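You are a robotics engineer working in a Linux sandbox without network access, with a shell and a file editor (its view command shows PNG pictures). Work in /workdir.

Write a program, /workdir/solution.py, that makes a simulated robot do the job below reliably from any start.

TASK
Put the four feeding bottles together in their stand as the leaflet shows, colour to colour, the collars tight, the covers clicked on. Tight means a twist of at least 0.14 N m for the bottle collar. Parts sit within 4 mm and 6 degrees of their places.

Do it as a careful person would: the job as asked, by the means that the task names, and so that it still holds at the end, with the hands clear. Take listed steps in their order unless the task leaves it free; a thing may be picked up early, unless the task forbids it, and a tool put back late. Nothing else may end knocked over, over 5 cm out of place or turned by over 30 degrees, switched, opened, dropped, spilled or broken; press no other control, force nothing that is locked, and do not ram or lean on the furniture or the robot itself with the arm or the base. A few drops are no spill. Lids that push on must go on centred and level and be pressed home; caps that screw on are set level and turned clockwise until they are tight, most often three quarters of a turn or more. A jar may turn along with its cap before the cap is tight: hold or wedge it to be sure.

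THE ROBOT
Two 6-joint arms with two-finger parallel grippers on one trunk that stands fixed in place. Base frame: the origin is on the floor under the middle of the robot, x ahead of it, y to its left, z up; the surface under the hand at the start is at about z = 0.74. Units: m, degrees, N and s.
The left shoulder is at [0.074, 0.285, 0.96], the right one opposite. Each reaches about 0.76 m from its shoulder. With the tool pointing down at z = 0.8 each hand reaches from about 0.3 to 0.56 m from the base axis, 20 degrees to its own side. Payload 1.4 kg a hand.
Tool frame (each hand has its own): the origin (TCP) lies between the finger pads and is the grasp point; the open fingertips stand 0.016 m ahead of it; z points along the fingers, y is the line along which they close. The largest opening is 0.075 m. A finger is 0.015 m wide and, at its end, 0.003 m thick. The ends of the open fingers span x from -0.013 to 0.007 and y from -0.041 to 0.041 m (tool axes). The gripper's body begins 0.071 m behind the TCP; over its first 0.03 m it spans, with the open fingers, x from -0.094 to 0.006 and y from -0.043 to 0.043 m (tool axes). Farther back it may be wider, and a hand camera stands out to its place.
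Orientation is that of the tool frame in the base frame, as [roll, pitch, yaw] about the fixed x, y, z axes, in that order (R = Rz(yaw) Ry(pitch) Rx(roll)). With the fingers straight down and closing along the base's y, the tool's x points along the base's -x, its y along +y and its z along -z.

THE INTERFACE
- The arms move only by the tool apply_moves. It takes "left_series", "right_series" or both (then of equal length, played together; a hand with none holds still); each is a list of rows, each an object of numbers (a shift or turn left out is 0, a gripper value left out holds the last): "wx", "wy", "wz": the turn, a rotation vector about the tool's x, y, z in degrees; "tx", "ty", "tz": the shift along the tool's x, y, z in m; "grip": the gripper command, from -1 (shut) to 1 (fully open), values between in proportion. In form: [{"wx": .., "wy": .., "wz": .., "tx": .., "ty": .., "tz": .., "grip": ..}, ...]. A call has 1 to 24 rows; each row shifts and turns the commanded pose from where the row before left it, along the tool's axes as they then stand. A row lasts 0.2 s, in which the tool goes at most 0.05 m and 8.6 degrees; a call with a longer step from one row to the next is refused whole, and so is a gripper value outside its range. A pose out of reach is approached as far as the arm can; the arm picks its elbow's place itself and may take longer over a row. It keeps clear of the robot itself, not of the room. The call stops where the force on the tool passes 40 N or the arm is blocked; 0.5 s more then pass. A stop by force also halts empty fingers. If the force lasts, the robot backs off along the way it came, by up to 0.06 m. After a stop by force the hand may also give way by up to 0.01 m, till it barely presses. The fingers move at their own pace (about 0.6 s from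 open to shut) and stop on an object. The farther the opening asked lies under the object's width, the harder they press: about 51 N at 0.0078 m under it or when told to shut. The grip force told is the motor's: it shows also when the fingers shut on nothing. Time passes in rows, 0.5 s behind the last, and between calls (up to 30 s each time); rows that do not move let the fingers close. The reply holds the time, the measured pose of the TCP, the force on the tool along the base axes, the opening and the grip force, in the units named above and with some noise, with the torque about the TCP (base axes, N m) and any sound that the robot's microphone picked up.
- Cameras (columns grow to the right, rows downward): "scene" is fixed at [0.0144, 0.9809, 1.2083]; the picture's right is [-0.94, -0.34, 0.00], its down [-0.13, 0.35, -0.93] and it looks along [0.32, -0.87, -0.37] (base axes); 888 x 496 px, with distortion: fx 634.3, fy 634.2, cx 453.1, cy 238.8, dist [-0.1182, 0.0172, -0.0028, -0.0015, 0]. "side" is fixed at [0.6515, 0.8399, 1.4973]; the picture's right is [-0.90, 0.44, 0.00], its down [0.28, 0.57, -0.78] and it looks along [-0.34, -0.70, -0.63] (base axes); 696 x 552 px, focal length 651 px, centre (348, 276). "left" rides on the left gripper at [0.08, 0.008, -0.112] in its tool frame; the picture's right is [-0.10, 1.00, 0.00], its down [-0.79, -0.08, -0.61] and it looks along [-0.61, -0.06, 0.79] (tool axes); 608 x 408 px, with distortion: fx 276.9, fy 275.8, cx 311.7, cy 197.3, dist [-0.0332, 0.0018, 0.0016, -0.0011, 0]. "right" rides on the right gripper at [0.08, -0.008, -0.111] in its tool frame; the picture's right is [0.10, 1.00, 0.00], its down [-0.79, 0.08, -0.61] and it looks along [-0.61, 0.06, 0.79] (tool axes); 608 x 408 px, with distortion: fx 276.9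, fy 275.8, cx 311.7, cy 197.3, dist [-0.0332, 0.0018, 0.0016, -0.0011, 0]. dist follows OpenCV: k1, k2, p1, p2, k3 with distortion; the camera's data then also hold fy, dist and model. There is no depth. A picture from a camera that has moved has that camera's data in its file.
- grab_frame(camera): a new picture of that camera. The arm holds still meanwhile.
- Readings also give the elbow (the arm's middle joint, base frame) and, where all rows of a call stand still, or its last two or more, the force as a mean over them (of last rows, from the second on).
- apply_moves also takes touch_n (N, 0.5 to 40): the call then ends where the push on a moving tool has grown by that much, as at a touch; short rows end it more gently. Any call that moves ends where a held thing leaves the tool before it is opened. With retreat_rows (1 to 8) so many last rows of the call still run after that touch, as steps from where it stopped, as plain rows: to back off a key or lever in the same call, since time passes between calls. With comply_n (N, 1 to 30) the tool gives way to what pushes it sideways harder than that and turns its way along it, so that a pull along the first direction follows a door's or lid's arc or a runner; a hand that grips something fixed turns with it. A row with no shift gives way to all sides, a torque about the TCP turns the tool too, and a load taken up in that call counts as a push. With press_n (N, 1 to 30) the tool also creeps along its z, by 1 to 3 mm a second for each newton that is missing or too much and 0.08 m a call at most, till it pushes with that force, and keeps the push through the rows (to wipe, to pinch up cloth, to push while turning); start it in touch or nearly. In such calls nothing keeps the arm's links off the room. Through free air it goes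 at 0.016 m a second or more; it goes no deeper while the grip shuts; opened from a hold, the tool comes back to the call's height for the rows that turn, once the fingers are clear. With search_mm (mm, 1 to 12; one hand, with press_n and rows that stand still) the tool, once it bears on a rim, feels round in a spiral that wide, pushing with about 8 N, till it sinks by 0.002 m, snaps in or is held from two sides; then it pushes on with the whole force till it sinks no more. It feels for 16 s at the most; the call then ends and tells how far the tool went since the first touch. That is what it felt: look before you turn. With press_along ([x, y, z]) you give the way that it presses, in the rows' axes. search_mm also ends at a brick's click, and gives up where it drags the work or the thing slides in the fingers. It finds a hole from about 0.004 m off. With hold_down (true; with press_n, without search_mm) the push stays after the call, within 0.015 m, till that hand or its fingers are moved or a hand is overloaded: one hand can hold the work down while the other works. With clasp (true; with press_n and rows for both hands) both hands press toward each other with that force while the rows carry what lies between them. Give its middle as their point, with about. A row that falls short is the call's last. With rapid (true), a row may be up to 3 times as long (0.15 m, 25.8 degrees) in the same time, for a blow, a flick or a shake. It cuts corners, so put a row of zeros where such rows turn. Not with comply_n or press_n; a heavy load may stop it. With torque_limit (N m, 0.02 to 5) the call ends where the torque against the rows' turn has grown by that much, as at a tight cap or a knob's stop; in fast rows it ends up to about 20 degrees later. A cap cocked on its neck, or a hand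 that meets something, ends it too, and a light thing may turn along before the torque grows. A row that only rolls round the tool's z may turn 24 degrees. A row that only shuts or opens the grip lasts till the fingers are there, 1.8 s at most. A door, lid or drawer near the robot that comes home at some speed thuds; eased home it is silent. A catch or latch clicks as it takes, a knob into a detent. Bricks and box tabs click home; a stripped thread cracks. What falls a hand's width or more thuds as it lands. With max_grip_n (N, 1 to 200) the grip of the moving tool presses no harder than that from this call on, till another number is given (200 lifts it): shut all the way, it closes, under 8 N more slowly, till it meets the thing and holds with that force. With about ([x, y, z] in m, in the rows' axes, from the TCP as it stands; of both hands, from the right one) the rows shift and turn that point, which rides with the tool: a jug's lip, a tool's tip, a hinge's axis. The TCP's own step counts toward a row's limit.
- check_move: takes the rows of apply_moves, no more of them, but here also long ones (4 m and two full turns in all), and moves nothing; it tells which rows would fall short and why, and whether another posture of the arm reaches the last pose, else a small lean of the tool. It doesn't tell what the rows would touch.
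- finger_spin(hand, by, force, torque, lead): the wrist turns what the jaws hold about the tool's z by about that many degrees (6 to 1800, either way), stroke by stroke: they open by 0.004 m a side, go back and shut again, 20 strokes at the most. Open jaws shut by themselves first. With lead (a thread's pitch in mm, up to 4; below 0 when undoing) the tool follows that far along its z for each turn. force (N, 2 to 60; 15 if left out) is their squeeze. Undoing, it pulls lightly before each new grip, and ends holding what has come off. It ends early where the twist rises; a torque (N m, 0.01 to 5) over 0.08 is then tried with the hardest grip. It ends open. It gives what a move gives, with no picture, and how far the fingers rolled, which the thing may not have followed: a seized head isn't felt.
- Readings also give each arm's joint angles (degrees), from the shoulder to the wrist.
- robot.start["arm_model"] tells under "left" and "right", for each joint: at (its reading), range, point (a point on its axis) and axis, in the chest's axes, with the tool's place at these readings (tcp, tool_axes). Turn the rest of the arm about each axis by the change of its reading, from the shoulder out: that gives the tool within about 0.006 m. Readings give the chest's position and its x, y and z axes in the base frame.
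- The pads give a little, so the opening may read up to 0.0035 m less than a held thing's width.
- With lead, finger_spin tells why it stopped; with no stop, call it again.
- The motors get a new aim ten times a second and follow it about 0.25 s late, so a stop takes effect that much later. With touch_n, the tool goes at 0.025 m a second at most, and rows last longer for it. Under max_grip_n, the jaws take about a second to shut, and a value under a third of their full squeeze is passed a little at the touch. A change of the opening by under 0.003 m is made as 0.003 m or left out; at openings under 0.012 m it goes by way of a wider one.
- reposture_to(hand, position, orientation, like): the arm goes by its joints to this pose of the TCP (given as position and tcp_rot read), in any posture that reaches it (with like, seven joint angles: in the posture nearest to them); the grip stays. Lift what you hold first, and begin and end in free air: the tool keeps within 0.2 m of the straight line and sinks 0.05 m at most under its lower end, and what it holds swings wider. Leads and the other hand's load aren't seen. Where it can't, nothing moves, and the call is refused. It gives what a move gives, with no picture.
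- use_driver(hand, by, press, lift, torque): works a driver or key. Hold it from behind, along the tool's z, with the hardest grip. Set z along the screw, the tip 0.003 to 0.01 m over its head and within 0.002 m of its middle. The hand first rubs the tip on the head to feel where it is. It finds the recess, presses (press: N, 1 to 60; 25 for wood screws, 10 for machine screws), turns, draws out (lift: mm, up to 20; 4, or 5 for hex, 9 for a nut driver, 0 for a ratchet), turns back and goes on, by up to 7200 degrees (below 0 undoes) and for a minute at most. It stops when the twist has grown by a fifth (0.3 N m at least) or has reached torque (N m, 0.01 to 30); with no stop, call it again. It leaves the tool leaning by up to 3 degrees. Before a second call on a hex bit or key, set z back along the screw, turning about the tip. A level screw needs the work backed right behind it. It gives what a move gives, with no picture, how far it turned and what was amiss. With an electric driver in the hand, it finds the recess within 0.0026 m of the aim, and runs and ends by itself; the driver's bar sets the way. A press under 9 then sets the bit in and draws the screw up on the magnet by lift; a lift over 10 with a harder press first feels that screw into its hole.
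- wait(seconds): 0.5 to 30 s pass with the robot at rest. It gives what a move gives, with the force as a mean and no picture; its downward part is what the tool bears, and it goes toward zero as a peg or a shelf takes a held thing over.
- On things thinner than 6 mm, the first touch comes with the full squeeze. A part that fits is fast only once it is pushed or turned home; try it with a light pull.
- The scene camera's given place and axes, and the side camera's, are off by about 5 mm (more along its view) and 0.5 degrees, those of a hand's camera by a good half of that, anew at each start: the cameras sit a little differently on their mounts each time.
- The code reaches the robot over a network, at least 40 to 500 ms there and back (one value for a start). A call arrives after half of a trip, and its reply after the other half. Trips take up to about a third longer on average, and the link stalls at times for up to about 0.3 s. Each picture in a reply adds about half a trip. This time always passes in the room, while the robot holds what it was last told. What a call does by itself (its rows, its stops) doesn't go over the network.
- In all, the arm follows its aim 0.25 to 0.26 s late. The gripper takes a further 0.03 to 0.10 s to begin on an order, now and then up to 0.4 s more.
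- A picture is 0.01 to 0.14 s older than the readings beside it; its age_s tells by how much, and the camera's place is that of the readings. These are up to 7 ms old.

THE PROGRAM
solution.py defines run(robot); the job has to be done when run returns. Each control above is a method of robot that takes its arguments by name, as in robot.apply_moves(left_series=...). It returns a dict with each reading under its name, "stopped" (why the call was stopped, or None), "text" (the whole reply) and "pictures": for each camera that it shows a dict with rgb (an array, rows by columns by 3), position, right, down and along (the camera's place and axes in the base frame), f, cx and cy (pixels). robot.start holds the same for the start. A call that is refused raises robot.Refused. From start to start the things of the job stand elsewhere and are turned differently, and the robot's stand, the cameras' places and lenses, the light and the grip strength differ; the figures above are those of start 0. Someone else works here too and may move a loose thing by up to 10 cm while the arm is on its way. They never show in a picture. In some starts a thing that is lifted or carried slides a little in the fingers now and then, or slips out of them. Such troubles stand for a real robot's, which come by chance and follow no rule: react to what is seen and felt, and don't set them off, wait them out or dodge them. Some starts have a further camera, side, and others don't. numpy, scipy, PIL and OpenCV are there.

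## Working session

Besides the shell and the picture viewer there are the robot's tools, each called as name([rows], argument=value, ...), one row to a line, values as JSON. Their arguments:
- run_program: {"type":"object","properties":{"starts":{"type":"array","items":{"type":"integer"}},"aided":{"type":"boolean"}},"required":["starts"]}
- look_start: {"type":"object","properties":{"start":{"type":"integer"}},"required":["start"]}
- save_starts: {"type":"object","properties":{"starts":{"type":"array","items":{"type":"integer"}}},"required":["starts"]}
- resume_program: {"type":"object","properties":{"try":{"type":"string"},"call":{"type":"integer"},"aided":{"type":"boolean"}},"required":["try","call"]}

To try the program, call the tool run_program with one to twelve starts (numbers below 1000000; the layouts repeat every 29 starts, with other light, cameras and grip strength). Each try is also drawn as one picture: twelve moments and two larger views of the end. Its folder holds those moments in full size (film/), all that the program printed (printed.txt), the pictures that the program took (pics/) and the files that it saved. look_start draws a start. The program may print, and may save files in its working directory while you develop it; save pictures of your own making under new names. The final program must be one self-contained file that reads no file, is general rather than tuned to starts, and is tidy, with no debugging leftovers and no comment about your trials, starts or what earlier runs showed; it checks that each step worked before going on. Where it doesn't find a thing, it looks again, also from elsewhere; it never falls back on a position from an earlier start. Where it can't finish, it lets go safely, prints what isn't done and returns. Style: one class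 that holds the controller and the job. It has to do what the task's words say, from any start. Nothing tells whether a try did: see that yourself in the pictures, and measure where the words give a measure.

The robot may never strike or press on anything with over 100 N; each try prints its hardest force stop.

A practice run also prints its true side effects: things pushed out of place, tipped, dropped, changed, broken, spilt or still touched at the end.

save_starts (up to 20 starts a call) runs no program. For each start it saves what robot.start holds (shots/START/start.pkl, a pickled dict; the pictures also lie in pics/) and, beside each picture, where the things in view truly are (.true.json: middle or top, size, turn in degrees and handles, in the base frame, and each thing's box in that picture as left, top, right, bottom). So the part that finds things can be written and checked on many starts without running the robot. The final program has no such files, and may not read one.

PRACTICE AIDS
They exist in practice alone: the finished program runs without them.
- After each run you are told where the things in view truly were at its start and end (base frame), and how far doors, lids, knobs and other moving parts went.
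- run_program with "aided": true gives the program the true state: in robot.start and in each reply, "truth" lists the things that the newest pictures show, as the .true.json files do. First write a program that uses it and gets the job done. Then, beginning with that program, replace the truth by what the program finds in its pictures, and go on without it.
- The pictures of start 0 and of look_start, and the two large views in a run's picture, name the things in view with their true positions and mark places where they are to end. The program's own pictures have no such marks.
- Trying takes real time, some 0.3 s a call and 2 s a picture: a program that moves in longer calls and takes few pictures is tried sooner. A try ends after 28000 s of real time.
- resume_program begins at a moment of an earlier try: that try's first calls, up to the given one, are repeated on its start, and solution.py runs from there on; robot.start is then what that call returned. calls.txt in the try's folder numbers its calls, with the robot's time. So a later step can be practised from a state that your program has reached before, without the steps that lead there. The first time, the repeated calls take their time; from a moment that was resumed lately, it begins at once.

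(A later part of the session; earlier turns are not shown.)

```bash
cd /workdir; cat src/i_job.py
```

```text
    # ------------------------------------------------------------ screwing and pressing

    def wedged(self, poses, ring, leans):
        """Poses that go along with a bottle as it is leant in its ring by these rotation vectors."""
        lift = 0.02 * np.sin(np.minimum(norm(leans), 7 * DEG))
        return shifted(swung(poses, self.stack(ring)[0].foot + 0.016 * UP, leans), np.multiply.outer(lift, UP))

    def bearing_costs(self, hand, poses, way, gap, point, force, skip=()):
        """The costs of poses in which a point of the tool is to push, as the wrist gives way to that."""
        give = np.abs(yielding(self.solve(hand, poses), point, force)[..., 3:]).max(-1) / DEG
        strain = (give / 7) ** 2 + np.select([give < 10, give < 12.5], [0, TIGHT_SPOT], np.inf)
        return self.costs(hand, poses, way, gap, skip) + strain

    def side_pushes(self, ring, size):
        """Level pushes of that size, each with a cost. They go more along the stand than across, not to tip it."""
        pose = self.stand()[0]
        inward = pose[:3, 1] * np.sign(pose[:3, 1] @ (pose[:3, 3] - ring.foot))
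        ways = [(0, 0), (180, 0.3), (45, 1), (-45, 1), (135, 1.2), (-135, 1.2)] if size else [(0, 0)]
        return [(size * turn(2, angle * DEG) @ inward, cost) for angle, cost in ways]

    def choose_stroke(self, collar, force, push, longest):
        """The best clockwise stroke round a collar, bearing down with that force or less and pushing it aside."""
        grip, best = GRIPS["collar"][0], Record(cost=np.inf)
        centre = self.seat(collar)[0] + grip.height * UP
        tilts = np.arange(-55, 56, 5) * DEG
        poses = poses_round(centre, UP, tilts, PINCH)
        for down, penalty in ((force, 0), (0.85 * force, 3), (0.7 * force, 6)):
            for hand in SIDE if best.cost > penalty + 5 else []:
                upright = self.bearing_costs(hand, poses, 0.04 * UP, 0.06, PINCH, -down * UP) + np.c_[tilts] ** 2
                for side, cost in self.side_pushes(collar.ring, push):
                    cost, lean = cost + upright + penalty, WEDGE * np.cross(UP, unit(side))
                    if push and cost.min() + 2.5 < best.cost:
                        cost += self.bearing_costs(hand, self.wedged(poses, collar.ring, lean), 0 * UP, grip.width,
                                                   PINCH, side - down * UP, self.stack(collar.ring)) / 2
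                    worst = cost
                    for steps in range(1, round(longest / SPINS[1]) + 1):
                        worst = np.maximum(worst, np.roll(cost, steps, 1))
                        total = worst.min() + 2.5 * longest / SPINS[steps]
                        if steps > 1 and total < best.cost:
                            pose = shifted(poses.reshape(-1, 4, 4)[worst.argmin()], -centre)
                            best = Record(cost=total, hand=hand, force=down, push=side, lean=lean, pose=pose,
                                          angle=SPINS[steps])
        if not np.isfinite(best.cost):
            raise RuntimeError("no hand can turn it")
        return best

    def turn_collar(self, collar, stroke, start):
        """Grips the collar, turns it through one stroke and lets go. It is tight if it stops the wrist twice."""
        hand, centre = stroke.hand, carry(start, PINCH[None])[0]

        def sweep(first, last, rows, **options):
            """Moves between two states: the angle turned, the share of the bottle's lean, and the push."""
            angle, share, force = np.linspace(first, last, rows + 1)[1:].T
            poses = self.wedged(swung(start, centre, -np.c_[angle] * UP), collar.ring, np.c_[share] * stroke.lean)
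            return self.bear(hand, poses, PINCH, force, np.c_[share] * stroke.push / stroke.force - UP, **options)

        self.set_gap(hand, 0, 40)
        if abs(self.gap(hand) - GRIPS["collar"][0].width) > 0.005:
            raise RuntimeError("the fingers have missed it")
        sweep((0, 0, 0), (0, 0, stroke.force), 5)
        wedge, angle, stops = stroke.lean.any(), 0.0, 0
        if wedge:
            sweep((0, 0, stroke.force), (0, 1, stroke.force), 6)
        while True:
            rows = int((stroke.angle - angle) / ((3.3 if wedge else 7) * DEG)) + 1
            stop = sweep((angle, 1, stroke.force), (stroke.angle, 1, stroke.force), rows, torque_limit=TIGHT_TORQUE)
            turned = (start[:3, :3] @ self.tool(hand)[:3, :3].T @ rotation(stroke.lean))[:2, 0]
            angle = (np.arctan2(turned[1], turned[0]) + 1) % (2 * np.pi) - 1
            stops += "torque" in str(stop)
            if stops == 2 or "torque" not in str(stop) or angle > stroke.angle - 5 * DEG:
                break
            sweep((angle, 1, 0), (angle, 1, stroke.force), 5)
        force = 0 if stop else stroke.force
        if wedge:
            sweep((angle, 1, force), (angle, 0, force), 4)
        sweep((angle, 0, force), (angle, 0, 0), 4 if force else 1)
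        self.set_gap(hand, 0.06)
        back = np.linspace(angle, 0, 2 + int(abs(angle) / (7.5 * DEG)))
        self.go(hand, self.solve(hand, swung(start, centre, -np.c_[back] * UP)))
        return stops == 2

    def screw(self, collar, stroke, angle):
        """Turns a collar stroke by stroke till it is tight, by that angle at most. Returns whether it is tight."""
        hand, stack = stroke.hand, self.stack(collar.ring)

        def start(height=0.0):
            return shifted(stroke.pose, self.seat(collar)[0] + (GRIPS["collar"][0].height - 0.002 + height) * UP)

        self.park(other_hand(hand))
        self.set_gap(hand, 0.06)
        if norm(self.miss(hand, start())[0]) > 0.005 or self.miss(hand, start())[1] > 3 * DEG:
            self.travel(hand, self.solve(hand, start(0.04)))
            self.look(hand)
            self.settle(hand, start(0.03), 0.002)
            self.glide(hand, start(0.002), 0.012)
        tight = False
        while angle > 0 and not tight:
            self.settle(hand, start(), 0.0015)
            tight, angle = self.turn_collar(collar, stroke, start()), angle - stroke.angle
            self.unsettle(collar.ring, 1 + stroke.lean.any())
            self.doubt([collar], [0, 0, 0.0015], 0.01)
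            self.look(hand)
        self.rise(hand, 0.04)
        return tight

    def tighten(self, collar):
        """Runs the collar down with the bottle pushed on the stand, then wedges the bottle in its ring to finish."""
        self.screw(collar, self.choose_stroke(collar, 11, 0, 210 * DEG), 560 * DEG)
        if not any(self.screw(collar, self.choose_stroke(collar, 15, push, 70 * DEG), 200 * DEG) for push in (4, 5.5)):
            raise RuntimeError("it does not come tight")
        bottle = self.stack(collar.ring)[0]
        self.tie(collar, bottle, TIGHT_SEAT, [0.0005, 0.0005, 0.003], 0.04)
        self.verify(collar, fresh=True)
        if (collar.foot - bottle.foot)[2] > TIGHT_SEAT + 0.0025:
            raise RuntimeError("it has not gone down its thread")

    def click(self, cover):
        """Presses a cover home with the shut fingertips."""
        bottle = self.stack(cover.ring)[0]

        def top():
            return bottle.foot + (HANDLING["cover"].seat + PROFILES["cover"][-1, 1]) * bottle.axis

        tilts, choices = np.arange(-55, 56, 2.5) * DEG, []
        for hand in SIDE:
            for slant in (0, 0.07, 0.14):  # a push that slants outwards spares the wrist of a stretched arm
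                out = slant * unit((top() - arm_base(hand)) * [1, 1, 0])
                poses = poses_round(-0.045 * out, UP, tilts, FINGERTIP)
                cost = self.bearing_costs(hand, shifted(poses, top()), 0.04 * UP, 0, FINGERTIP, 20 * (out - UP),
                                          [cover])
                cost += 1.5 * np.c_[tilts] ** 2 + 6 * slant + self.random.uniform(0, cover.setbacks // 2)
                choices.append((cost.min(), hand, out - UP, poses.reshape(-1, 4, 4)[cost.argmin()]))
        cost, hand, way, pose = min(choices, key=lambda choice: choice[0])
        if not np.isfinite(cost):
            raise RuntimeError("no hand can press it")
        self.park(other_hand(hand))
        self.set_gap(hand, 0, 20)
        self.travel(hand, self.solve(hand, shifted(pose, top() + 0.04 * UP)))
        self.look(hand)
        self.settle(hand, shifted(pose, top() + 0.008 * UP), 0.0015)
        self.glide(hand, shifted(pose, top()), 0.004)
        force = 0
        while "snap" not in self.heard and force < 32:
            force += 8
            if self.bear(hand, shifted(pose, top()), FINGERTIP, np.linspace(force - 8, force, 5)[1:], way):
                force = 0
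                break
        cover.done = "snap" in self.heard
        self.bear(hand, shifted(pose, top()), FINGERTIP, np.linspace(force, 0, 6)[1:], way)
        self.rise(hand, 0.04)
        self.set_gap(hand, 0.06)
        self.unsettle(cover.ring)
        if "snap" not in self.heard:
            self.verify(cover, fresh=True)
            raise RuntimeError("it has not clicked")
        self.look(hand)

    # ------------------------------------------------------------ the job

    def seat(self, part):
        """Where a part's foot and axis belong."""
        if part.kind == "bottle":
            return part.ring.foot + PLATE * UP, UP
        bottle = self.stack(part.ring)[0]
        return bottle.foot + HANDLING[part.kind].seat * bottle.axis, bottle.axis.copy()

    def off_seat(self, part):
        """How far a part is from its seat, and by what angle."""
        foot, axis = self.seat(part)
        return norm(part.foot - foot + HANDLING[part.kind].rim * (part.axis - axis)), angle_between(part.axis, axis)

    @staticmethod
    def apart(part, point):
        """How far a part's axis passes from a point, seen from above."""
        heights = np.linspace(0, PROFILES[part.kind][-1, 1], 7)
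        return norm((part.foot + np.outer(heights, part.axis) - point)[:, :2]).min()

    def unsettle(self, ring, scale=1):
        """Allows for what a touch may have done to a bottle in its ring, and to the stand."""
        standing = [part for part in self.parts if self.in_stand(part)]
        self.doubt(standing, scale * np.array([0.0005, 0.0005, 0]), [0, 0, 0.004 * scale], ring.foot)
        if self.stack(ring):
            self.doubt(self.stack(ring), [0.001, 0.001, 0], 0.003)

    def expect_seated(self, part):
        """Takes a part to be on its seat, till a look tells otherwise."""
        self.unsettle(part.ring)
        if part.kind == "bottle":
            self.tie(part, part.ring, PLATE, [0.0015, 0.0015, 0.0003], 0.012)
        else:
            self.tie(part, self.stack(part.ring)[0], HANDLING[part.kind].seat, 0.0015,
                     0.015 if part.kind == "cover" else 0.035)
        part.known, part.lost, part.fitted = True, False, True

    def verify(self, part, fresh=False):
        """Makes sure that a fitted part shows on its seat. If not, it and those above it count as loose."""
        how = HANDLING[part.kind]
        for tried in range(4):
            if fresh or tried:
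                self.inspect(part.foot + GRIPS[part.kind][0].height * part.axis, 0.2)
            shift, angle = self.off_seat(part)
            seen = (part.match > 0.45 or tried > 1 and part.filled > 0.75) and part.share > 0.15
            if seen and shift < 0.005 and angle < 8 * DEG:
                return
            self.doubt([part], 0.002 * tried, 0.08 * tried, part.foot + how.rim * part.axis)
        for other in self.stack(part.ring):
            if other.index[0] >= part.index[0]:
                other.fitted = other.done = False
        part.lost = not seen
        raise RuntimeError(f"the {part.kind} does not sit in its place")

    def make_way(self, others):
        """Takes the first of these parts that a hand can get at to a free spot. Returns whether there was one."""
        for other in others:
            plan = self.plan(other, aside=True)
            if np.isfinite(plan.cost):
                self.pick(other, plan)
                self.lay_down(other, plan.spot)
                return True
        return False

    def bring(self, part):
        """Takes a part to its seat, or a step nearer to it. Returns whether it is there."""
        shift, angle = self.off_seat(part)
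        if shift > 0.004 or angle > 7 * DEG:
            loose = [other for other in self.parts[4:] if other is not part and not (other.lost or other.fitted)]
            if self.make_way(other for other in loose if self.apart(other, part.ring.foot) < 0.03 or (
                    part.kind == "bottle" != other.kind and not part.setbacks // 3 and self.walled_in(other))):
                return False
            plan = self.plan(part)
            if plan.cost > TIGHT_SPOT and self.make_way(
                    other for other in loose if self.in_the_way(other, part, plan.cost)):
                return False
            if not np.isfinite(plan.cost):
                raise RuntimeError("no hand can get it to its place")
            part.failed.append(plan)  # unless it works
            self.pick(part, plan)
            if plan.spot:
                self.lay_down(part, plan.spot)
                part.failed.pop()
                return False
            self.put(part, lambda: self.seat(part), HANDLING[part.kind].pauses)
            self.expect_seated(part)
            self.rise(plan.hand, 0.045)
            self.look(plan.hand)
        part.fitted = True
        self.verify(part)
        return True

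    def advance(self, part):
        """Does the next thing that a part needs."""
        self.heard = ""
        if not part.known and self.apart(part, part.ring.foot) < 0.015:  # it has slipped out right over its seat
            self.expect_seated(part)
            self.verify(part, fresh=True)
        for other in self.parts[4:]:
            if other.setbacks < MOST_SETBACKS and not self.search(other):
                other.setbacks += 3
        if part.lost or not self.find_stand():
            raise RuntimeError("it, or the stand, is nowhere to be seen")
        if not part.fitted and not self.bring(part):
            part.setbacks += 0.5
            return
        if part.kind == "collar":
            self.verify(self.stack(part.ring)[2])
            self.tighten(part)
        elif part.kind == "cover":
            self.click(part)
        part.done = True

    def next_part(self):
        """Of the parts whose turn it is by the leaflet, the one in hand or else the one that is easiest to take."""
        for level, kind in enumerate(HANDLING):
            due = [part for part in self.parts if part.kind == kind and not part.done and part.setbacks < MOST_SETBACKS
                   and sum(below.done for below in self.stack(part.ring)) == level]
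            due = [part for part in due if part.setbacks // 3 == min(other.setbacks for other in due) // 3]
            if len(due) > 1:
                return min(due, key=lambda part: 0 if part.setbacks or part.fitted or part.lost else min(
                    self.grasps(hand, part, GRIPS[kind][0])[1].min() for hand in SIDE))
            if due:
                return due[0]
        return None

    def share_out(self):
        """Gives each part its ring: by colour, and the vents and teats in their order from right to left."""
        for kind in HANDLING:
            parts, rings = [part for part in self.parts if part.kind == kind], self.rings
            if parts[0].paint == parts[1].paint:
                parts, rings = (sorted(things, key=lambda thing: thing.foot[1]) for things in (parts, rings))
            for part, ring in zip(parts, rings):
                part.ring = ring

    def work(self):
        while self.knocks < MOST_KNOCKS and (part := self.next_part()):
            try:
                self.advance(part)
            except (RuntimeError, self.robot.Refused) as trouble:
                print(f"The {part.kind} for the {part.ring.paint} ring: {trouble}.")
                part.setbacks += 1
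                self.recover()

    def finish(self):
        """Lets go of everything, takes the hands clear, and tells what is not done."""
        for hand in SIDE:
            try:
                self.let_go(hand)
                self.park(hand)
            except (RuntimeError, self.robot.Refused) as trouble:
                print(f"The {hand} hand is not parked: {trouble}.")
        left = [f"a {part.paint} {part.kind}" for part in self.parts[4:] if not part.done]
        print("Not done: " + ", ".join(left) + "." if left else "All four bottles are put together.")

    def run(self):
        try:
            self.survey()
            self.share_out()
            self.work()
        except (RuntimeError, self.robot.Refused) as trouble:
            print(f"Stopped: {trouble}.")
        self.finish()


def run(robot):
    BottleJob(robot).run()
```

```bash
cd /workdir; for d in runs/040_*; do echo "== $d"; grep -v "^$" $d/printed.txt | cut -c1-170 | head -20; tail -1 $d/calls.txt | cut -c1-80; done; cat tools/why2.py; cat tools/near.py
```

```text
== runs/040_start103
The vent for the blue ring: it is not where it was.
The vent for the blue ring: the left hand does not get to its place.
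All four bottles are put together.
1001 1580.4 s apply_moves
== runs/040_start109
The vent for the blue ring: the left hand does not get to its place.
The cover for the yellow ring: it is not where it was.
All four bottles are put together.
987 1642.5 s apply_moves
== runs/040_start112
The bottle for the green ring: the left arm was stopped: stopped in row 5 (left hand): the held thing left the tool; the commanded pose is now the measured one.
The bottle for the green ring: it is not where it was.
The bottle for the green ring: the right arm was stopped: stopped in row 24 (right hand): the held thing left the tool; the commanded pose is now the measured one.
The bottle for the yellow ring: it is not where it was.
The bottle for the yellow ring: the right arm was stopped: stopped in row 24 (right hand): the held thing left the tool; the commanded pose is now the measured one.
The bottle for the yellow ring: the bottle does not sit in its place.
The bottle for the yellow ring: it is not where it was.
The bottle for the green ring: the right arm was stopped: stopped in row 6 (right hand): the held thing left the tool; the commanded pose is now the measured one.
The teat for the blue ring: the teat does not sit in its place.
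The collar for the green ring: the left arm was stopped: stopped in row 10 (left hand): the held thing left the tool; the commanded pose is now the measured one.
All four bottles are put together.
1274 2196.8 s apply_moves
== runs/040_start113
All four bottles are put together.
986 1547.7 s apply_moves
== runs/040_start124
All four bottles are put together.
1242 1980.9 s apply_moves
== runs/040_start87
The bottle for the pink ring: the left hand does not get to its place.
The teat for the pink ring: it is not where it was.
All four bottles are put together.
1115 1838.3 s apply_moves
== runs/040_start88
The vent for the green ring: the right arm was stopped: it is out of reach.
The vent for the green ring: the right arm was stopped: it is out of reach.
The vent for the green ring: the right arm was stopped: it is out of reach.
The vent for the green ring: the right arm was stopped: it is out of reach.
The vent for the green ring: the right arm was stopped: it is out of reach.
The teat for the pink ring: the teat does not sit in its place.
The teat for the pink ring: the teat does not sit in its place.
All four bottles are put together.
1194 1913.0 s apply_moves
== runs/040_start89
All four bottles are put together.
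1015 1461.6 s apply_moves
== runs/040_start93
The cover for the yellow ring: it has not clicked.
The cover for the yellow ring: it has not clicked.
The cover for the yellow ring: it has not clicked.
All four bottles are put together.
1316 2334.5 s apply_moves
== runs/040_start94
All four bottles are put together.
1093 1702.7 s apply_moves
== runs/040_start98
The teat for the green ring: it is not where it was.
All four bottles are put together.
1114 1860.7 s apply_moves
== runs/040_start99
The vent for the pink ring: the right arm has not arrived.
The right hand is not free yet: the right arm has not arrived.
The teat for the green ring: it is not where it was.
All four bottles are put together.
1126 1970.8 s apply_moves
"""why2.py run start name : why the last STEP of that part had no plan"""
import sys;sys.path.insert(0,'/workdir/tools')
from why import *
run,s,name=sys.argv[1],int(sys.argv[2]),sys.argv[3]
L=open(f'/workdir/runs/{run}_start{s}/log.txt').read().split('\n')
i=[k for k,l in enumerate(L) if l.startswith('STEP '+name)][-1]
ck=L[i-1].split()[1];print(L[i],ck)
J=load(run,s,ck);p=[p for p in J.parts if J.nm(p)==name][0]
print('stand',J.stand()[0][:3,3],'from stand',from_box(p.foot,*J.stand()));t=time.time();r=J.plan(p);print('PLAN',r.cost,getattr(r,'spot',None),time.time()-t)
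"""near.py run start:call:before:after ... : the program's pictures round these calls"""
import sys,glob,cv2,numpy as np
rows=[];W=int(sys.argv[2]) ;H=W*408//608
for a in sys.argv[3:]:
    s,c,b,n=map(int,a.split(':'));d='/workdir/runs/%s_start%d'%(sys.argv[1],s)
    calls=[int(l.split()[0]) for l in open(d+'/calls.txt') if 'grab_frame' in l]
    f=sorted([p for p in glob.glob(d+'/pics/*.png') if '/000_' not in p],key=lambda n:int(n.split('/')[-1].split('_')[0]));assert len(f)==len(calls)
    i=np.searchsorted(calls,c)
    for k in range(i-b,i+n):
        im=cv2.resize(cv2.imread(f[k]),(W,H),interpolation=cv2.INTER_AREA);cv2.putText(im,'%d #%d'%(s,calls[k]),(5,18),0,.6,(0,255,255),2);rows.append(im)
N=1824//W
while len(rows)%N: rows.append(0*rows[0])
cv2.imwrite('/workdir/v/a.jpg',np.vstack([np.hstack(rows[i:i+N]) for i in range(0,len(rows),N)]))
```

```bash
cd /workdir; grep -n "has not arrived" -B14 -A8 runs/040_start99/log.txt | cut -c1-260 | head -70; cat tools/full.py | head -90
```

```text
360-  #286 498.3 right_series=1 [0.2259, -0.1334, 0.7693] [169.3, -14.2, -91.3] F[-1.2, -1.8, 0.8] T[0.02, 0.03, 0.04] g47.1/0
361-  #287 500.4 right_series=1 max_grip_n=20 [0.226, -0.134, 0.7684] [169.1, -14.3, -91.2] F[0.1, -0.5, 1.3] T[0.02, 0.03, 0.01] g32.2/16
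362-  #288 501.9 right_series=3 [0.2275, -0.1347, 0.8] [169.1, -14.2, -91.3] F[0.1, 1.2, -1.4] T[0.01, -0.02, 0.01] g32.2/16
363-  look 75 #289 right venp96 teay100 coly97 colg98
364- HOLD vent1p [86.59  0.95 39.05] [-94.55  -0.65 -32.55] m0.97 s0.65 g32.2 TILT 81/83 ERR bottle [1.8 2.5 1.4] SLID [-0.96  0.37  2.3 ] 1
365-  #290 507.6 right_series=20 [0.5424, -0.1209, 0.9696] [173.9, 68.2, -171.0] F[-0.2, 0.2, 0.6] T[-0.06, 0.0, 0.02] g32.2/16
366-  look 76 #291 right venp55 venp84 venp95
367- HOLD vent1p [84.9   1.3  43.77] [-93.2   -0.99 -36.24] m0.84 s0.66 g32.2 TILT 10/2 ERR bottle [ 3.1  0.6 -0.9]
368-  #292 509.5 right_series=1 [0.5413, -0.1224, 0.9725] [175.5, 66.3, -169.4] F[-4.7, -0.7, -1.1] T[-0.02, -0.11, -0.01] g32.2/16
369-  look 77 #293 right venp66 venp83 venp96
370- HOLD vent1p [85.97  1.18 40.39] [-94.56  -0.9  -32.52] m0.84 s0.65 g32.2 TILT 8/3 ERR bottle [ 5.   2.4 -0.1]
371-  #294 511.3 right_series=1 [0.5408, -0.1225, 0.9725] [174.2, 68.5, -170.5] F[1.1, 1.2, -0.4] T[-0.04, 0.03, -0.05] g32.2/16
372-  #295 513.4 right_series=6 [0.5553, -0.1159, 0.9509] [168.3, 76.5, -176.3] F[-1.4, -0.6, 5.2] T[-0.01, 0.04, 0.05] g32.2/16
373-  GOMISS 45
374:TROUBLE vent1p RuntimeError('the right arm has not arrived') ['bring', 'put', 'glide', 'go', 'go']
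375-  #296 514.8 wait seconds=0.5 [0.218, 0.5202, 1.0222] [-179.9, 10.5, -124.6] F[-0.1, -0.1, -0.5] T[0.04, 0.01, 0.01] g47.1/0 [0.5553, -0.1159, 0.951] [168.3, 76.5, -176.3] F[-0.5, 0.2, 4.6] T[-0.02, -0.01, 0.01] g32.2/17
376-  #297 516.1 wait seconds=0.5 [0.218, 0.5202, 1.0222] [-179.9, 10.5, -124.6] F[-0.3, -0.7, -1.0] T[0.01, -0.01, 0.0] g47.1/0 [0.5553, -0.1159, 0.9509] [168.3, 76.5, -176.3] F[-1.1, -0.3, 4.6] T[0.02, 0.02, 0.01] g32.2/16
377-  look 78 #298 right venp45 venp92 venp0
378- HOLD vent1p [84.52  1.25 43.85] [-93.2   -0.98 -36.24] m0.93 s0.66 g32.2 TILT 13/10 ERR bottle [-8.9 -3.  -3.5]
379-  #299 522.6 right_series=24 [0.4685, -0.2429, 0.7708] [166.9, -10.4, -43.8] F[-2.2, -1.3, 0.2] T[0.01, 0.03, -0.02] g32.2/16
380-  #300 523.7 right_series=1 [0.4684, -0.2429, 0.771] [166.9, -10.4, -43.8] F[-1.6, -0.6, -0.4] T[0.0, 0.03, -0.05] g32.2/16
381-  GOMISS 39
382-  #301 525.1 wait seconds=0.5 [0.218, 0.5202, 1.0223] [-179.9, 10.5, -124.6] F[0.4, -1.2, -0.1] T[-0.01, -0.04, 0.0] g47.1/0 [0.4685, -0.2429, 0.771] [166.9, -10.4, -43.8] F[-0.7, -0.3, -0.1] T[-0.04, 0.02, -0.03] g32.2/16
import sys;sys.path.insert(0,'/workdir/lib')
from dev import *
def run(robot):
    J=Dev(robot)
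    guarded(J,J.run);J.log('END t %.0f cpu %.0f pics %d calls %d'%(J.robot.t,time.process_time(),J.npic,J.robot.n),'not done',[J.nm(p) for p in J.parts[4:] if not p.done])
```

```bash
cd /workdir; sed -n 381,420p runs/040_start99/log.txt | cut -c1-240; ls runs/040_start99; sed -n 1,200p lib/dev.py | head -120
```

```text
  GOMISS 39
  #301 525.1 wait seconds=0.5 [0.218, 0.5202, 1.0223] [-179.9, 10.5, -124.6] F[0.4, -1.2, -0.1] T[-0.01, -0.04, 0.0] g47.1/0 [0.4685, -0.2429, 0.771] [166.9, -10.4, -43.8] F[-0.7, -0.3, -0.1] T[-0.04, 0.02, -0.03] g32.2/16
  #302 527.2 right_series=6 [0.4671, -0.2444, 0.8721] [166.1, -10.0, -43.6] F[-1.0, 0.2, -0.6] T[0.02, 0.03, -0.02] g32.2/16
  look 79 #303 right rinp96 botp84 botb90 venp98 teay95 teay98 colp95 colb40 colg89 covp97 covy100
 HOLD vent1p [84.31  1.42 44.69] [-92.86  -1.18 -37.09] m0.98 s0.65 g32.2 TILT 77/79 ERR bottle [1.4 0.9 2.8]
  #304 529.7 right_series=3 [0.4942, -0.2322, 0.7906] [175.7, -13.5, -46.1] F[-0.3, -0.3, 0.6] T[0.01, -0.02, 0.02] g32.2/16
  look 80 #305 right rinp100 botp78 venp96 teay73 teay75 colp93 covp100 covy100
 HOLD vent1p [84.21  1.47 44.54] [-92.92  -1.22 -36.93] m0.97 s0.65 g32.2 TILT 80/82 ERR bottle [0.7 0.3 3.4]
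  #306 531.8 right_series=1 [0.4992, -0.2299, 0.7945] [176.7, -13.4, -46.3] F[5.2, 2.0, -1.7] T[-0.02, 0.05, 0.03] g32.2/17
  #307 532.9 right_series=1 [0.4975, -0.2341, 0.793] [176.2, -13.6, -46.3] F[0.3, 0.7, -0.4] T[0.0, 0.01, -0.05] g32.2/16
  #308 534.0 right_series=1 [0.4973, -0.2336, 0.7931] [176.2, -13.5, -46.3] F[0.7, 0.0, -0.8] T[0.04, -0.02, 0.0] g32.2/16
  #309 535.1 right_series=1 [0.4967, -0.233, 0.7933] [176.2, -13.5, -46.2] F[-0.6, 0.2, -1.1] T[0.01, -0.03, 0.02] g32.2/16
  #310 536.1 right_series=1 [0.4993, -0.2316, 0.7965] [176.6, -13.7, -46.3] F[-0.8, -0.3, -0.4] T[-0.05, -0.02, -0.05] g32.2/16
  #311 537.2 right_series=1 [0.4998, -0.2318, 0.796] [176.9, -13.8, -46.4] F[1.2, 0.5, -0.3] T[0.01, -0.01, -0.01] g32.2/16
  #312 538.3 right_series=1 [0.4965, -0.2334, 0.7932] [176.5, -13.1, -46.5] F[2.8, 1.6, 0.3] T[0.0, 0.04, -0.06] g32.2/16
  #313 539.6 right_series=2 [0.4974, -0.2322, 0.7784] [176.5, -13.6, -46.4] F[1.0, 0.7, 1.2] T[0.02, 0.03, 0.03] g32.2/16
  look 81 #314 right rinp97 botp78 venp97 teay69 teay71 colp94 covp100 covy89
 HOLD vent1p [84.24  1.52 44.51] [-93.05  -1.24 -36.6 ] m0.98 s0.65 g32.2 TILT 80/82 ERR bottle [ 0.2 -0.   3.4]
  #315 541.5 right_series=1 [0.4984, -0.2308, 0.7773] [176.6, -13.6, -46.1] F[-1.3, -1.7, 1.2] T[0.0, -0.03, -0.02] g32.2/17
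  #316 542.5 right_series=1 [0.4986, -0.2314, 0.7726] [177.0, -13.3, -46.3] F[0.0, 0.3, 0.2] T[-0.02, 0.0, -0.02] g32.2/17
  #317 543.6 right_series=1 [0.4978, -0.2312, 0.7689] [176.7, -13.2, -46.2] F[-0.5, -0.4, 0.0] T[0.02, -0.01, 0.03] g32.2/16
  #318 544.8 right_series=1 [0.4978, -0.2303, 0.7639] [176.6, -13.1, -46.0] F[-5.3, -2.0, 1.1] T[0.02, -0.03, 0.02] g32.2/16
  #319 545.8 right_series=1 [0.4985, -0.2319, 0.7616] [176.8, -13.2, -46.2] F[0.8, 1.9, 2.0] T[-0.03, 0.01, -0.04] g32.2/16
 DOWN vent1p -3.4 [-0.84  0.64  3.36]
  #320 546.9 right_series=1 [0.4982, -0.2324, 0.762] [176.8, -13.2, -46.3] F[-0.2, 1.1, -0.1] T[0.01, 0.01, -0.04] g32.2/16
 LETGO vent1p [  23.05 -176.3   -40.93] [-69.98  70.04  14.04]
  #321 548.2 right_series=1 max_grip_n=200 [0.4977, -0.2318, 0.7618] [176.6, -13.2, -46.2] F[0.6, -0.3, 0.1] T[0.03, -0.02, 0.01] g47.1/0
  #322 549.9 right_series=4 [0.497, -0.2315, 0.8128] [176.7, -13.2, -46.1] F[1.3, 0.4, -0.8] T[0.03, 0.0, 0.02] g47.1/0
  look 82 #323 right rinp100 botp83 venp91 teay74 teay77 colp98 covp97 covy86 covg76
CHECKPOINT 323 323
STEP vent1p ring pink setbacks 1 t 550 cpu 87 [ 565.54 -288.58  742.58] [-0.69  0.71  0.13]
  #324 554.2 right_series=12 [0.4911, -0.279, 0.8673] [177.3, 17.8, -123.6] F[-0.1, -0.9, -0.7] T[-0.02, -0.05, 0.03] g47.1/0
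  look 83 #325 right rinp97 botp86 venp93 teay100 coly100 colg98 covp94 covb98 covy100
 PLAN 5.0 vent1p right h90 z [ 0.32 -0.1  -0.94] lean 65 None cpu 1.1
  #326 557.3 right_series=1 max_grip_n=200 [0.4912, -0.2791, 0.8673] [177.4, 17.8, -123.6] F[0.3, 0.4, -0.3] T[-0.02, -0.01, 0.0] g47.1/0
  #327 561.2 right_series=15 [0.4846, -0.2239, 0.8233] [171.7, 15.7, 127.2] F[-2.5, -0.7, -0.2] T[0.01, -0.05, 0.05] g47.1/0
  look 84 #328 right rinp98 botp76 venp100 teay80 colp91 covb71 covy98 covg100
  #329 563.7 right_series=4 [0.4959, -0.2273, 0.7869] [172.1, 15.5, 127.5] F[-2.3, -0.1, 0.6] T[0.0, 0.01, -0.02] g47.1/0
  look 85 #330 right rinp96 botp91 venp100 colp97 covb72 covy95 covg100
  #331 565.9 right_series=3 [0.506, -0.2317, 0.7626] [171.7, 15.8, 127.4] F[-3.4, -0.4, 1.4] T[-0.03, 0.04, -0.04] g47.1/0
calls.txt
ck_1018.pkl
ck_1071.pkl
ck_108.pkl
ck_136.pkl
ck_168.pkl
ck_204.pkl
ck_230.pkl
ck_254.pkl
ck_278.pkl
ck_323.pkl
ck_350.pkl
ck_376.pkl
ck_399.pkl
ck_406.pkl
ck_437.pkl
ck_463.pkl
ck_50.pkl
ck_586.pkl
ck_699.pkl
ck_80.pkl
ck_809.pkl
ck_926.pkl
ck_970.pkl
d
film
film.png
log.txt
pics
printed.txt
solution.py
from devtools import *
import time,traceback,re
class Wrap:
    def __init__(s,robot,n=0): s.r=robot;s.start=robot.start;s.n=n;s.f=open('log.txt','a');s.truth=None;s.t=0
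    def log(s,*a): print(*a,file=s.f,flush=True)
    def __getattr__(s,name):
        if name=='Refused': return s.r.Refused
        def f(**k):
            r=getattr(s.r,name)(**k);s.n+=1
            if r.get('truth'): s.truth=r['truth']
            if 'time_s' in r:
                s.t=r['time_s'];hs=[h for h in SIDE if h+'_series' in k or k.get('hand')==h] or list(SIDE)
                o=' '.join('%s=%s'%(a,len(b) if a.endswith('series') else np.round(b,4) if not isinstance(b,str) else b) for a,b in k.items())
                s.log('  #%d %.1f %s'%(s.n,s.t,o if name=='apply_moves' else name+' '+o),*['%s %s F%s T%s g%.1f/%.0f'%(r[h+'_position'],r[h+'_tcp_rot'],r[h+'_force'],r[h+'_torque'],r[h+'_finger_gap']*1e3,r[h+'_gripper_force']) for h in hs],
                   *[l for l in r['text'].split('\n') if not re.match('time_s|left_|right_|chest|truth|.*joints allow',l)],*([a+'='+str(b) for a,b in r.items() if not re.match('time_s|left_|right_|chest|truth|text|pictures|stopped|.*joints allow',a)]))
            return r
        return f
class Dev(BottleJob):
    keep=2;cap=3000;EXTRA=('surveyed','work_area','heard','eyes','stand_lost','knocks')
    def __init__(s,robot):
        super().__init__(Wrap(robot));s.npic=0;s.log=s.robot.log;os.makedirs('d',exist_ok=True);s.tag=''
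    def open_view(s,hand,pic):
        if s.keep: pickle.dump(dict(cam=hand,tag=s.tag,pic=pic,r={k:v for k,v in s.reply.items() if k not in('pictures','text','truth')},job=s.pack() if s.keep>1 else None),open('d/%03d.pkl'%s.npic,'wb'))
        return super().open_view(hand,pic)
    def look(s,hand):
        was=[p.lost for p in s.parts];v=super().look(hand);cv2.imwrite('d/%03d.jpg'%s.npic,overlay(s,v,2)[:620],[1,85])
        s.log('  look %d #%d %s'%(s.npic,s.robot.n,hand),' '.join('%s%s%d'%(p.kind[:3],p.paint[0],p.match*100) for p in s.parts if p.known and p.shown>=8),*['%s:%s%s'%('LOST' if p.lost else 'FOUND',s.nm(p),np.round(p.foot*1e3)) for p,w in zip(s.parts,was) if w!=p.lost and s.surveyed]);s.npic+=1;s.tell();return v
    watch=None
    def tell(s):
        if s.watch is None or not s.robot.truth: return
        s.log('  TRUTH',*['%s %s yaw %.0f tilt %.0f;'%(KN[t['name']],np.round(np.array(t['centre'])*1e3),t['yaw'],t['tilt']) for t in s.robot.truth if t['name']=='bottle stand' or KN.get(t['name']) in('bottle','collar') and norm((t['centre']-s.watch.foot)[:2])<.04])
    def tighten(s,p):
        s.watch=p.ring
        try: super().tighten(p)
        finally: s.watch=None
    def nm(s,p): return p.kind+str((p.index[0]-2*ARM_SIZE)//6%4)+p.paint[0]
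    def advance(s,p):
        if s.robot.t>s.cap: raise SystemError('cap')
        s.nstep=getattr(s,'nstep',0)+1;s.save('%d'%s.robot.n);s.log('STEP',s.nm(p),'ring',p.ring.paint,'setbacks',p.setbacks,'t %.0f cpu %.0f'%(s.robot.t,time.process_time()),p.foot*1e3,p.axis)
        try: super().advance(p)
        except Exception as e: s.log('TROUBLE',s.nm(p),repr(e),[f.name for f in traceback.extract_tb(e.__traceback__)][2:]);raise
    def plan(s,p,aside=False):
        t=time.process_time();r=super().plan(p,aside);s.log(' PLAN %.1f'%r.cost,*([s.nm(p),r.hand,'h%.0f'%(r.grip.height*1e3),'z',r.pose[:3,2],'lean %.0f'%(angle_between(-r.pose[:3,2],p.axis)/DEG),r.spot] if np.isfinite(r.cost) else []),'cpu %.1f'%(time.process_time()-t));return r
    def check_hold(s,p,*A,**K):
        s.old=p.foot.copy(),p.axis.copy()
        try: return super().check_hold(p,*A,**K)
        finally: s.log(' HOLD',s.nm(p),p.foot*1e3,p.axis*100,'m%.2f s%.2f g%.1f'%(p.match,p.share,s.gap(p.hand)*1e3),s.err(p),*(['SLID',d*1e3,'%.0f'%a] if ((a:=angle_between(p.axis,s.old[1])/DEG)>4)|(norm(d:=p.foot-s.old[0]+p.grip.height*(p.axis-s.old[1]))>.0025) else []))
    def true_of(s,p):
        f,a=s.where(p);m=f+a*PROFILES[p.kind][-1,1]/2;c=[t for t in s.robot.truth or [] if KN.get(t['name'])==p.kind and norm(t['centre']-m)<.03]
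        return (np.array(c[0]['centre'])-m,c[0]['tilt'],np.arccos(a[2])/DEG) if c else None
    def err(s,p):
        a=s.true_of(p)
        if not a: return ''
        o='TILT %.0f/%.0f'%a[1:]
        for q in (s.stack(p.ring) if p.ring else [])[::-1]:
            if b:=s.true_of(q): return o+' ERR %s %s'%(q.kind,((a[0]-b[0])*1e3).round(1))
        return o
    def go(s,h,path):
        try: super().go(h,path)
        finally:
            if (d:=norm((forward(path[-1])[1]-read_pose(s.reply,h))[:3,3]))>.015: s.log('  GOMISS %.0f'%(d*1e3))
    def feel_down(s,p,above,press):
        r=super().feel_down(p,above,press);s.log(' DOWN',s.nm(p),'%.1f'%(r*1e3),s.miss(p.hand,above(0),p.foot)[0]*1e3);return r
    def find_stand(s):
        if s.stand_lost: s.log(' STANDLOST')
        return super().find_stand()
    def let_go(s,h):
        p=s.arms[h].held
        if p and p.ring: f,a=s.where(p);s.log(' LETGO',s.nm(p),(f-s.seat(p)[0])*1e3 if p.kind=='bottle' or s.stack(p.ring) else f*1e3,a*100)
        super().let_go(h)
    def verify(s,p,fresh=False):
        try: super().verify(p,fresh)
        finally: s.log(' VERIFY',s.nm(p),(p.foot+HANDLING[p.kind].rim*(p.axis-s.seat(p)[1])-s.seat(p)[0])*1e3,p.axis*100,'m%.2f s%.2f f%.2f'%(p.match,p.share,p.filled),s.err(p)[:12])
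    def choose_stroke(s,*a):
        r=super().choose_stroke(*a);s.log(' STROKE',r.hand,'cost %.1f angle %.0f'%(r.cost,r.angle/DEG),'z',r.pose[:3,2],'lean',r.lean/DEG);return r
    def film(s,tag,cams=('side',)):
        for c in cams:
            if c in s.robot.start['pictures'] or 1:
                try: r=s.robot.grab_frame(camera=c)
                except Exception: continue
                cv2.imwrite('d/%s_%s.jpg'%(tag,c),np.asarray(r['pictures'][c]['rgb'])[...,::-1])
    def pack(s):
        ix=lambda p:None if p is None else [q is p for q in s.parts].index(True)
        enc=lambda v:('part',ix(v)) if any(v is q for q in s.parts) else v
        return dict(state=s.state.copy(),cov=s.cov.astype(np.float32),parts=[{k:enc(v) for k,v in vars(p).items() if k not in('foot','axis')} for p in s.parts],
            arms={h:{k:enc(v) for k,v in vars(a).items() if k!='state'} for h,a in s.arms.items()},posts=s.posts,boxes=s.boxes,n=s.robot.n,npic=s.npic,
            extra={k:getattr(s,k) for k in getattr(s,'EXTRA',()) if hasattr(s,k)})
    def unpack(s,d):
        dec=lambda v:s.parts[v[1]] if isinstance(v,tuple) and v and isinstance(v[0],str) and v[0]=='part' else v
        s.state[:]=d['state'];s.cov=d['cov'].astype(float);s.posts=d['posts'];s.boxes=d['boxes'];s.robot.n=d['n'];s.npic=d['npic']
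        for p,v in zip(s.parts,d['parts']): vars(p).update({k:dec(x) for k,x in v.items()})
        for h,v in d['arms'].items(): vars(s.arms[h]).update({k:dec(x) for k,x in v.items()})
        for p in s.parts: p.failed=list(p.failed)
        vars(s).update(d['extra']);s.random=d.get('rng',s.random)
    def save(s,name):
        d=s.pack();d['cov']=s.cov.copy();d['rng']=s.random;pickle.dump(d,open('ck_%s.pkl'%name,'wb'));s.log('CHECKPOINT',name,s.robot.n)
    def get(s,kind,paint=None,near=None):
        c=[p for p in s.parts if p.kind==kind and p.known and paint in(None,p.paint)]
        return c[0] if near is None else min(c,key=lambda p:norm((p.foot+p.axis*PROFILES[kind][-1,1]/2)[:2]-near))
def guarded(J,f):
    try: f()
    except BaseException:
        J.log(traceback.format_exc());J.save('crash');raise
def startno(): return int(re.search(r'start(\d+)',os.getcwd()).group(1))
def resumed(robot,path):
    import copy
    st=pickle.load(open('/workdir/shots/%d/start.pkl'%(startno()%29),'rb'));real=robot.start
    class R:
        start=st;Refused=robot.Refused
        def __getattr__(s,n): return getattr(robot,n)
    J=Dev(R());J.unpack(pickle.load(open(path,'rb')));J.reply=real
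    if 'time_s' not in real: J.call('wait',seconds=0.5)
    if not all('aim' in a for a in pickle.load(open(path,'rb'))['arms'].values()):
        for h in SIDE: J.arms[h].aim=read_pose(J.reply,h)
    if not all('lag' in a for a in pickle.load(open(path,'rb'))['arms'].values()):
        for h in SIDE: J.arms[h].q=inverse(J.arms[h].aim)
    return J
```

```bash
cd /workdir; for r in 03[0-9] 040; do :; done; grep -l "has not arrived" runs/0[2-4]*/printed.txt | tr '\n' ' '; echo; cat runs/03[4-9]*/log.txt runs/040*/log.txt 2>/dev/null | grep GOMISS | awk '{print int($2/5)*5}' | sort -n | uniq -c; ls runs/03[4-9]*/log.txt runs/040*/log.txt | wc -l; grep -h "would meet" runs/040_start88/log.txt | cut -c1-330; grep -n '"robot"' src/*.py
```

```text
runs/034_start56/printed.txt runs/040_start99/printed.txt 
      9 15
      3 20
      1 30
      1 35
      5 45
      1 50
      5 55
      3 60
      1 65
      1 120
      1 295
22
  #212 362.9 right_series=2 [0.2018, -0.1107, 0.782] [159.6, -8.1, -84.6] F[0.4, 0.1, 0.8] T[-0.04, 0.0, 0.01] g47.0/0 right hand out of reach, approached as far as the arm can: row 1 (row 1: the arm would meet the robot's body; short by 0.007 m and 0.0 degrees) right hand out of reach, approached as far as the arm can=row 1 (ro
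  #222 374.1 right_series=2 [0.1968, -0.1174, 0.7704] [160.2, 1.1, -88.4] F[1.2, -0.2, 0.5] T[-0.03, 0.01, -0.02] g47.0/0 right hand out of reach, approached as far as the arm can: row 2 (row 2: the arm would meet the robot's body; short by 0.004 m and 0.0 degrees) right hand out of reach, approached as far as the arm can=row 2 
  #231 384.4 right_series=2 [0.2015, -0.1117, 0.7836] [159.4, -8.5, -84.2] F[0.7, -0.5, 0.6] T[-0.04, -0.01, 0.05] g47.0/0 right hand out of reach, approached as far as the arm can: row 1 (row 1: the arm would meet the robot's body; short by 0.01 m and 0.0 degrees) right hand out of reach, approached as far as the arm can=row 1 
  #360 568.0 right_series=1 [0.1968, -0.1174, 0.7694] [160.5, 0.9, -88.2] F[0.3, -0.3, 0.1] T[0.0, 0.02, -0.01] g47.5/0 right hand out of reach, approached as far as the arm can: row 1 (row 1: the arm would meet the robot's body; short by 0.005 m and 0.0 degrees) right hand out of reach, approached as far as the arm can=row 1 (r
  #369 578.2 right_series=2 [0.2014, -0.1099, 0.7843] [159.4, -8.4, -84.3] F[-0.9, -2.5, 2.2] T[-0.07, 0.04, 0.05] g47.5/0 right hand out of reach, approached as far as the arm can: row 1 (row 1: the arm would meet the robot's body; short by 0.01 m and 0.0 degrees) right hand out of reach, approached as far as the arm can=row 1 
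src/d_see.py:20:        self.boxes = {"robot": (make_pose([0, 0, 0.8], np.eye(3)), np.array([0.17, 0.44, 0.062]))}
src/e_move.py:48:        trunk = from_box(ends + arm_base(hand), *self.boxes["robot"]) - [HAND[-1, 3], 0, 0]
```

```bash
cd /workdir; grep -n "has not clicked" -B16 runs/040_start93/log.txt | cut -c1-250 | grep -v "look\|VERIFY\|grab" | head -60
```

```text
1517-  #1246 2198.7 right_series=22 [0.2214, -0.521, 1.0171] [180.0, 9.6, 125.2] F[0.4, -1.6, 1.1] T[-0.02, 0.04, -0.02] g65.7/0 stops so far: 2 stops so far=2
1518-  #1247 2203.8 left_series=1 max_grip_n=20 [0.2164, 0.5175, 1.0192] [179.9, 9.6, -125.0] F[0.7, 0.3, 0.7] T[0.02, -0.05, -0.04] g0.0/0 stops so far: 2 stops so far=2
1519-  #1248 2208.3 left_series=18 [0.5809, 0.0402, 0.9749] [-178.8, 40.8, 169.9] F[7.7, -4.2, 2.2] T[0.06, 0.11, 0.05] g0.0/0 stops so far: 2 stops so far=2
1521-  #1250 2211.1 left_series=3 [0.5834, 0.0444, 0.9427] [-178.7, 40.3, 170.2] F[2.4, -0.2, 1.0] T[0.02, 0.03, 0.04] g0.0/0 stops so far: 2 stops so far=2
1522-  #1251 2212.2 left_series=1 [0.5824, 0.0433, 0.9431] [-178.7, 40.3, 170.1] F[0.1, -0.3, -1.6] T[0.0, 0.0, -0.01] g0.0/0 stops so far: 2 stops so far=2
1523-  #1252 2213.3 left_series=1 [0.5829, 0.043, 0.9459] [-178.8, 41.0, 170.1] F[2.3, -1.4, 0.0] T[-0.02, 0.02, -0.02] g0.0/0 stops so far: 2 stops so far=2
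1524-  #1253 2214.9 left_series=3 [0.5858, 0.0407, 0.9419] [-178.4, 41.8, 170.0] F[-3.0, 1.6, -0.3] T[-0.04, -0.03, -0.01] g0.0/0 stops so far: 2 stops so far=2
1525-  #1254 2216.9 left_series=5 [0.5824, 0.0422, 0.938] [-178.2, 41.0, 170.3] F[-4.4, 2.4, 7.9] T[-0.03, -0.04, -0.03] g0.0/0 stops so far: 2 stops so far=2
1526-  #1255 2219.2 left_series=5 [0.5879, 0.0414, 0.9435] [-178.3, 42.7, 170.7] F[-2.1, 2.1, -0.2] T[-0.02, -0.1, 0.03] g0.0/0 stops so far: 3 stopped in row 5 (left hand): the arm was blocked (hand on something outside); the commanded pose is now t
1527-  #1256 2221.2 left_series=5 [0.5817, 0.0426, 0.9413] [-178.6, 40.5, 169.8] F[-1.9, 1.0, 1.6] T[-0.03, -0.02, 0.05] g0.0/0 stops so far: 3 stops so far=3
1528-  #1257 2222.7 left_series=3 [0.5771, 0.0444, 0.9728] [-179.0, 38.1, 169.0] F[-2.5, 1.5, -1.2] T[0.0, -0.02, 0.01] g0.0/0 stops so far: 3 stops so far=3
1529-  #1258 2224.2 left_series=1 max_grip_n=200 [0.5768, 0.0442, 0.9718] [-178.9, 37.6, 169.0] F[-2.1, 2.1, -1.1] T[-0.02, -0.01, 0.0] g60.1/0 stops so far: 3 stops so far=3
1530-  #1259 2226.2 left_series=5 [0.5635, 0.0572, 0.9597] [-178.6, 40.3, 134.6] F[-3.5, 0.8, -1.7] T[0.02, -0.02, 0.1] g60.1/0 stops so far: 3 stops so far=3
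1533:TROUBLE cover2y RuntimeError('it has not clicked') ['click']
--
1540-  #1265 2238.4 left_series=5 [0.5808, 0.0429, 0.9744] [-178.4, 40.0, 170.3] F[6.4, -3.1, 2.1] T[0.03, 0.1, 0.0] g0.0/0 stops so far: 3 stops so far=3
1542-  #1267 2241.1 left_series=3 [0.5823, 0.0403, 0.9436] [-178.7, 40.2, 169.9] F[1.3, -1.4, 0.5] T[-0.03, 0.04, -0.02] g0.0/0 stops so far: 3 stops so far=3
1543-  #1268 2242.2 left_series=1 [0.5826, 0.0419, 0.9431] [-178.8, 40.2, 169.9] F[2.0, -1.1, -0.1] T[0.01, 0.02, 0.0] g0.0/0 stops so far: 3 stops so far=3
1544-  #1269 2243.3 left_series=1 [0.5824, 0.0417, 0.9439] [-178.8, 40.8, 170.0] F[1.3, -1.5, 0.3] T[0.0, -0.03, 0.03] g0.0/0 stops so far: 3 stops so far=3
1545-  #1270 2244.6 left_series=2 [0.5873, 0.0382, 0.9427] [-178.2, 42.3, 170.0] F[8.4, -4.4, 3.6] T[0.03, 0.08, -0.02] g0.0/0 stops so far: 3 stops so far=3
1546-  #1271 2246.5 left_series=5 [0.5829, 0.0401, 0.9384] [-178.2, 41.0, 170.0] F[4.5, -2.4, 10.9] T[0.03, -0.02, -0.02] g0.0/0 stops so far: 3 stops so far=3
1547-  #1272 2248.9 left_series=5 [0.5895, 0.0384, 0.9444] [-177.8, 43.1, 170.8] F[0.1, 0.2, -0.3] T[-0.03, -0.07, 0.01] g0.0/0 stops so far: 4 stopped in row 5 (left hand): the arm was blocked (hand on something outside); the commanded pose is now t
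1548-  #1273 2250.8 left_series=5 [0.581, 0.0407, 0.9415] [-178.0, 40.3, 169.8] F[-0.9, 0.0, 1.4] T[0.04, -0.01, 0.01] g0.0/0 stops so far: 4 stops so far=4
1549-  #1274 2252.4 left_series=3 [0.5749, 0.0426, 0.9716] [-178.4, 37.5, 169.2] F[-2.9, 1.0, -0.7] T[0.01, -0.04, 0.01] g0.0/0 stops so far: 4 stops so far=4
1550-  #1275 2253.9 left_series=1 max_grip_n=200 [0.575, 0.0422, 0.9697] [-178.4, 37.0, 169.0] F[2.2, -1.0, 1.0] T[0.0, 0.03, 0.05] g59.5/0 stops so far: 4 stops so far=4
1551-  #1276 2259.8 left_series=24 [0.5215, 0.0065, 0.9152] [179.7, -53.2, 29.4] F[1.7, -3.9, 0.7] T[0.0, 0.06, 0.02] g59.5/0 stops so far: 4 stops so far=4
1553-  #1278 2266.7 left_series=22 [0.5672, 0.0592, 0.965] [-179.2, 40.8, 134.4] F[7.9, -3.1, 2.5] T[0.12, 0.04, -0.03] g59.5/0 stops so far: 4 stops so far=4
1556:TROUBLE cover2y RuntimeError('it has not clicked') ['click']
--
1562-  #1283 2277.1 left_series=2 [0.5839, 0.0444, 0.9785] [-179.1, 41.4, 139.4] F[-2.9, 1.1, -0.8] T[-0.05, -0.05, -0.01] g0.0/0 stops so far: 4 stops so far=4
1564-  #1285 2279.7 left_series=3 [0.5846, 0.0441, 0.9445] [-179.2, 41.0, 139.3] F[4.0, -1.0, 1.5] T[-0.04, -0.01, -0.01] g0.0/0 stops so far: 4 stops so far=4
1565-  #1286 2280.7 left_series=1 [0.5846, 0.0441, 0.9445] [-179.2, 41.0, 139.3] F[3.4, -1.8, 1.7] T[-0.03, 0.01, 0.03] g0.0/0 stops so far: 4 stops so far=4
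1566-  #1287 2281.8 left_series=1 [0.5823, 0.047, 0.9438] [-179.1, 40.9, 139.6] F[9.9, -3.8, 1.3] T[0.08, 0.02, -0.01] g0.0/0 stops so far: 4 stops so far=4
1567-  #1288 2282.9 left_series=1 [0.5815, 0.0446, 0.9444] [-179.1, 40.8, 139.4] F[2.3, -0.1, -0.1] T[0.01, 0.03, -0.01] g0.0/0 stops so far: 4 stops so far=4
1568-  #1289 2284.0 left_series=1 [0.5837, 0.044, 0.9466] [-179.2, 41.0, 139.3] F[-8.5, 4.1, -3.0] T[-0.01, -0.07, -0.04] g0.0/0 stops so far: 4 stops so far=4
1569-  #1290 2285.6 left_series=3 [0.5863, 0.0438, 0.9426] [-179.2, 42.0, 139.4] F[0.6, -0.4, 0.3] T[-0.01, -0.01, 0.02] g0.0/0 stops so far: 4 stops so far=4
1570-  #1291 2287.5 left_series=5 [0.5851, 0.044, 0.9385] [-179.8, 41.7, 138.9] F[-5.1, 1.3, 7.8] T[-0.02, -0.05, -0.02] g0.0/0 stops so far: 4 stops so far=4
1571-  #1292 2289.9 left_series=5 [0.5913, 0.0402, 0.945] [179.8, 44.0, 138.4] F[-0.2, 0.0, -0.2] T[-0.07, -0.08, -0.02] g0.0/0 stops so far: 5 stopped in row 5 (left hand): the arm was blocked (hand on something outside); the commanded pose is now t
1572-  #1293 2291.8 left_series=5 [0.583, 0.0457, 0.9418] [-179.4, 40.8, 139.3] F[-1.7, 0.2, 0.8] T[-0.02, -0.03, -0.02] g0.0/0 stops so far: 5 stops so far=5
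1573-  #1294 2293.3 left_series=3 [0.5779, 0.0503, 0.9708] [-178.8, 37.7, 139.9] F[-10.1, 4.5, -3.5] T[-0.1, -0.05, 0.04] g0.0/0 stops so far: 5 stops so far=5
1574-  #1295 2294.8 left_series=1 max_grip_n=200 [0.5783, 0.0512, 0.9692] [-179.1, 37.5, 139.9] F[6.2, -2.5, 2.5] T[0.06, 0.04, 0.02] g59.8/0 stops so far: 5 stops so far=5
1575-  #1296 2297.1 left_series=6 [0.5595, 0.0319, 0.9594] [-179.4, 39.5, 179.7] F[-5.4, 3.3, -2.1] T[0.0, -0.05, 0.0] g59.8/0 stops so far: 5 stops so far=5
1578:TROUBLE cover2y RuntimeError('it has not clicked') ['click']
```

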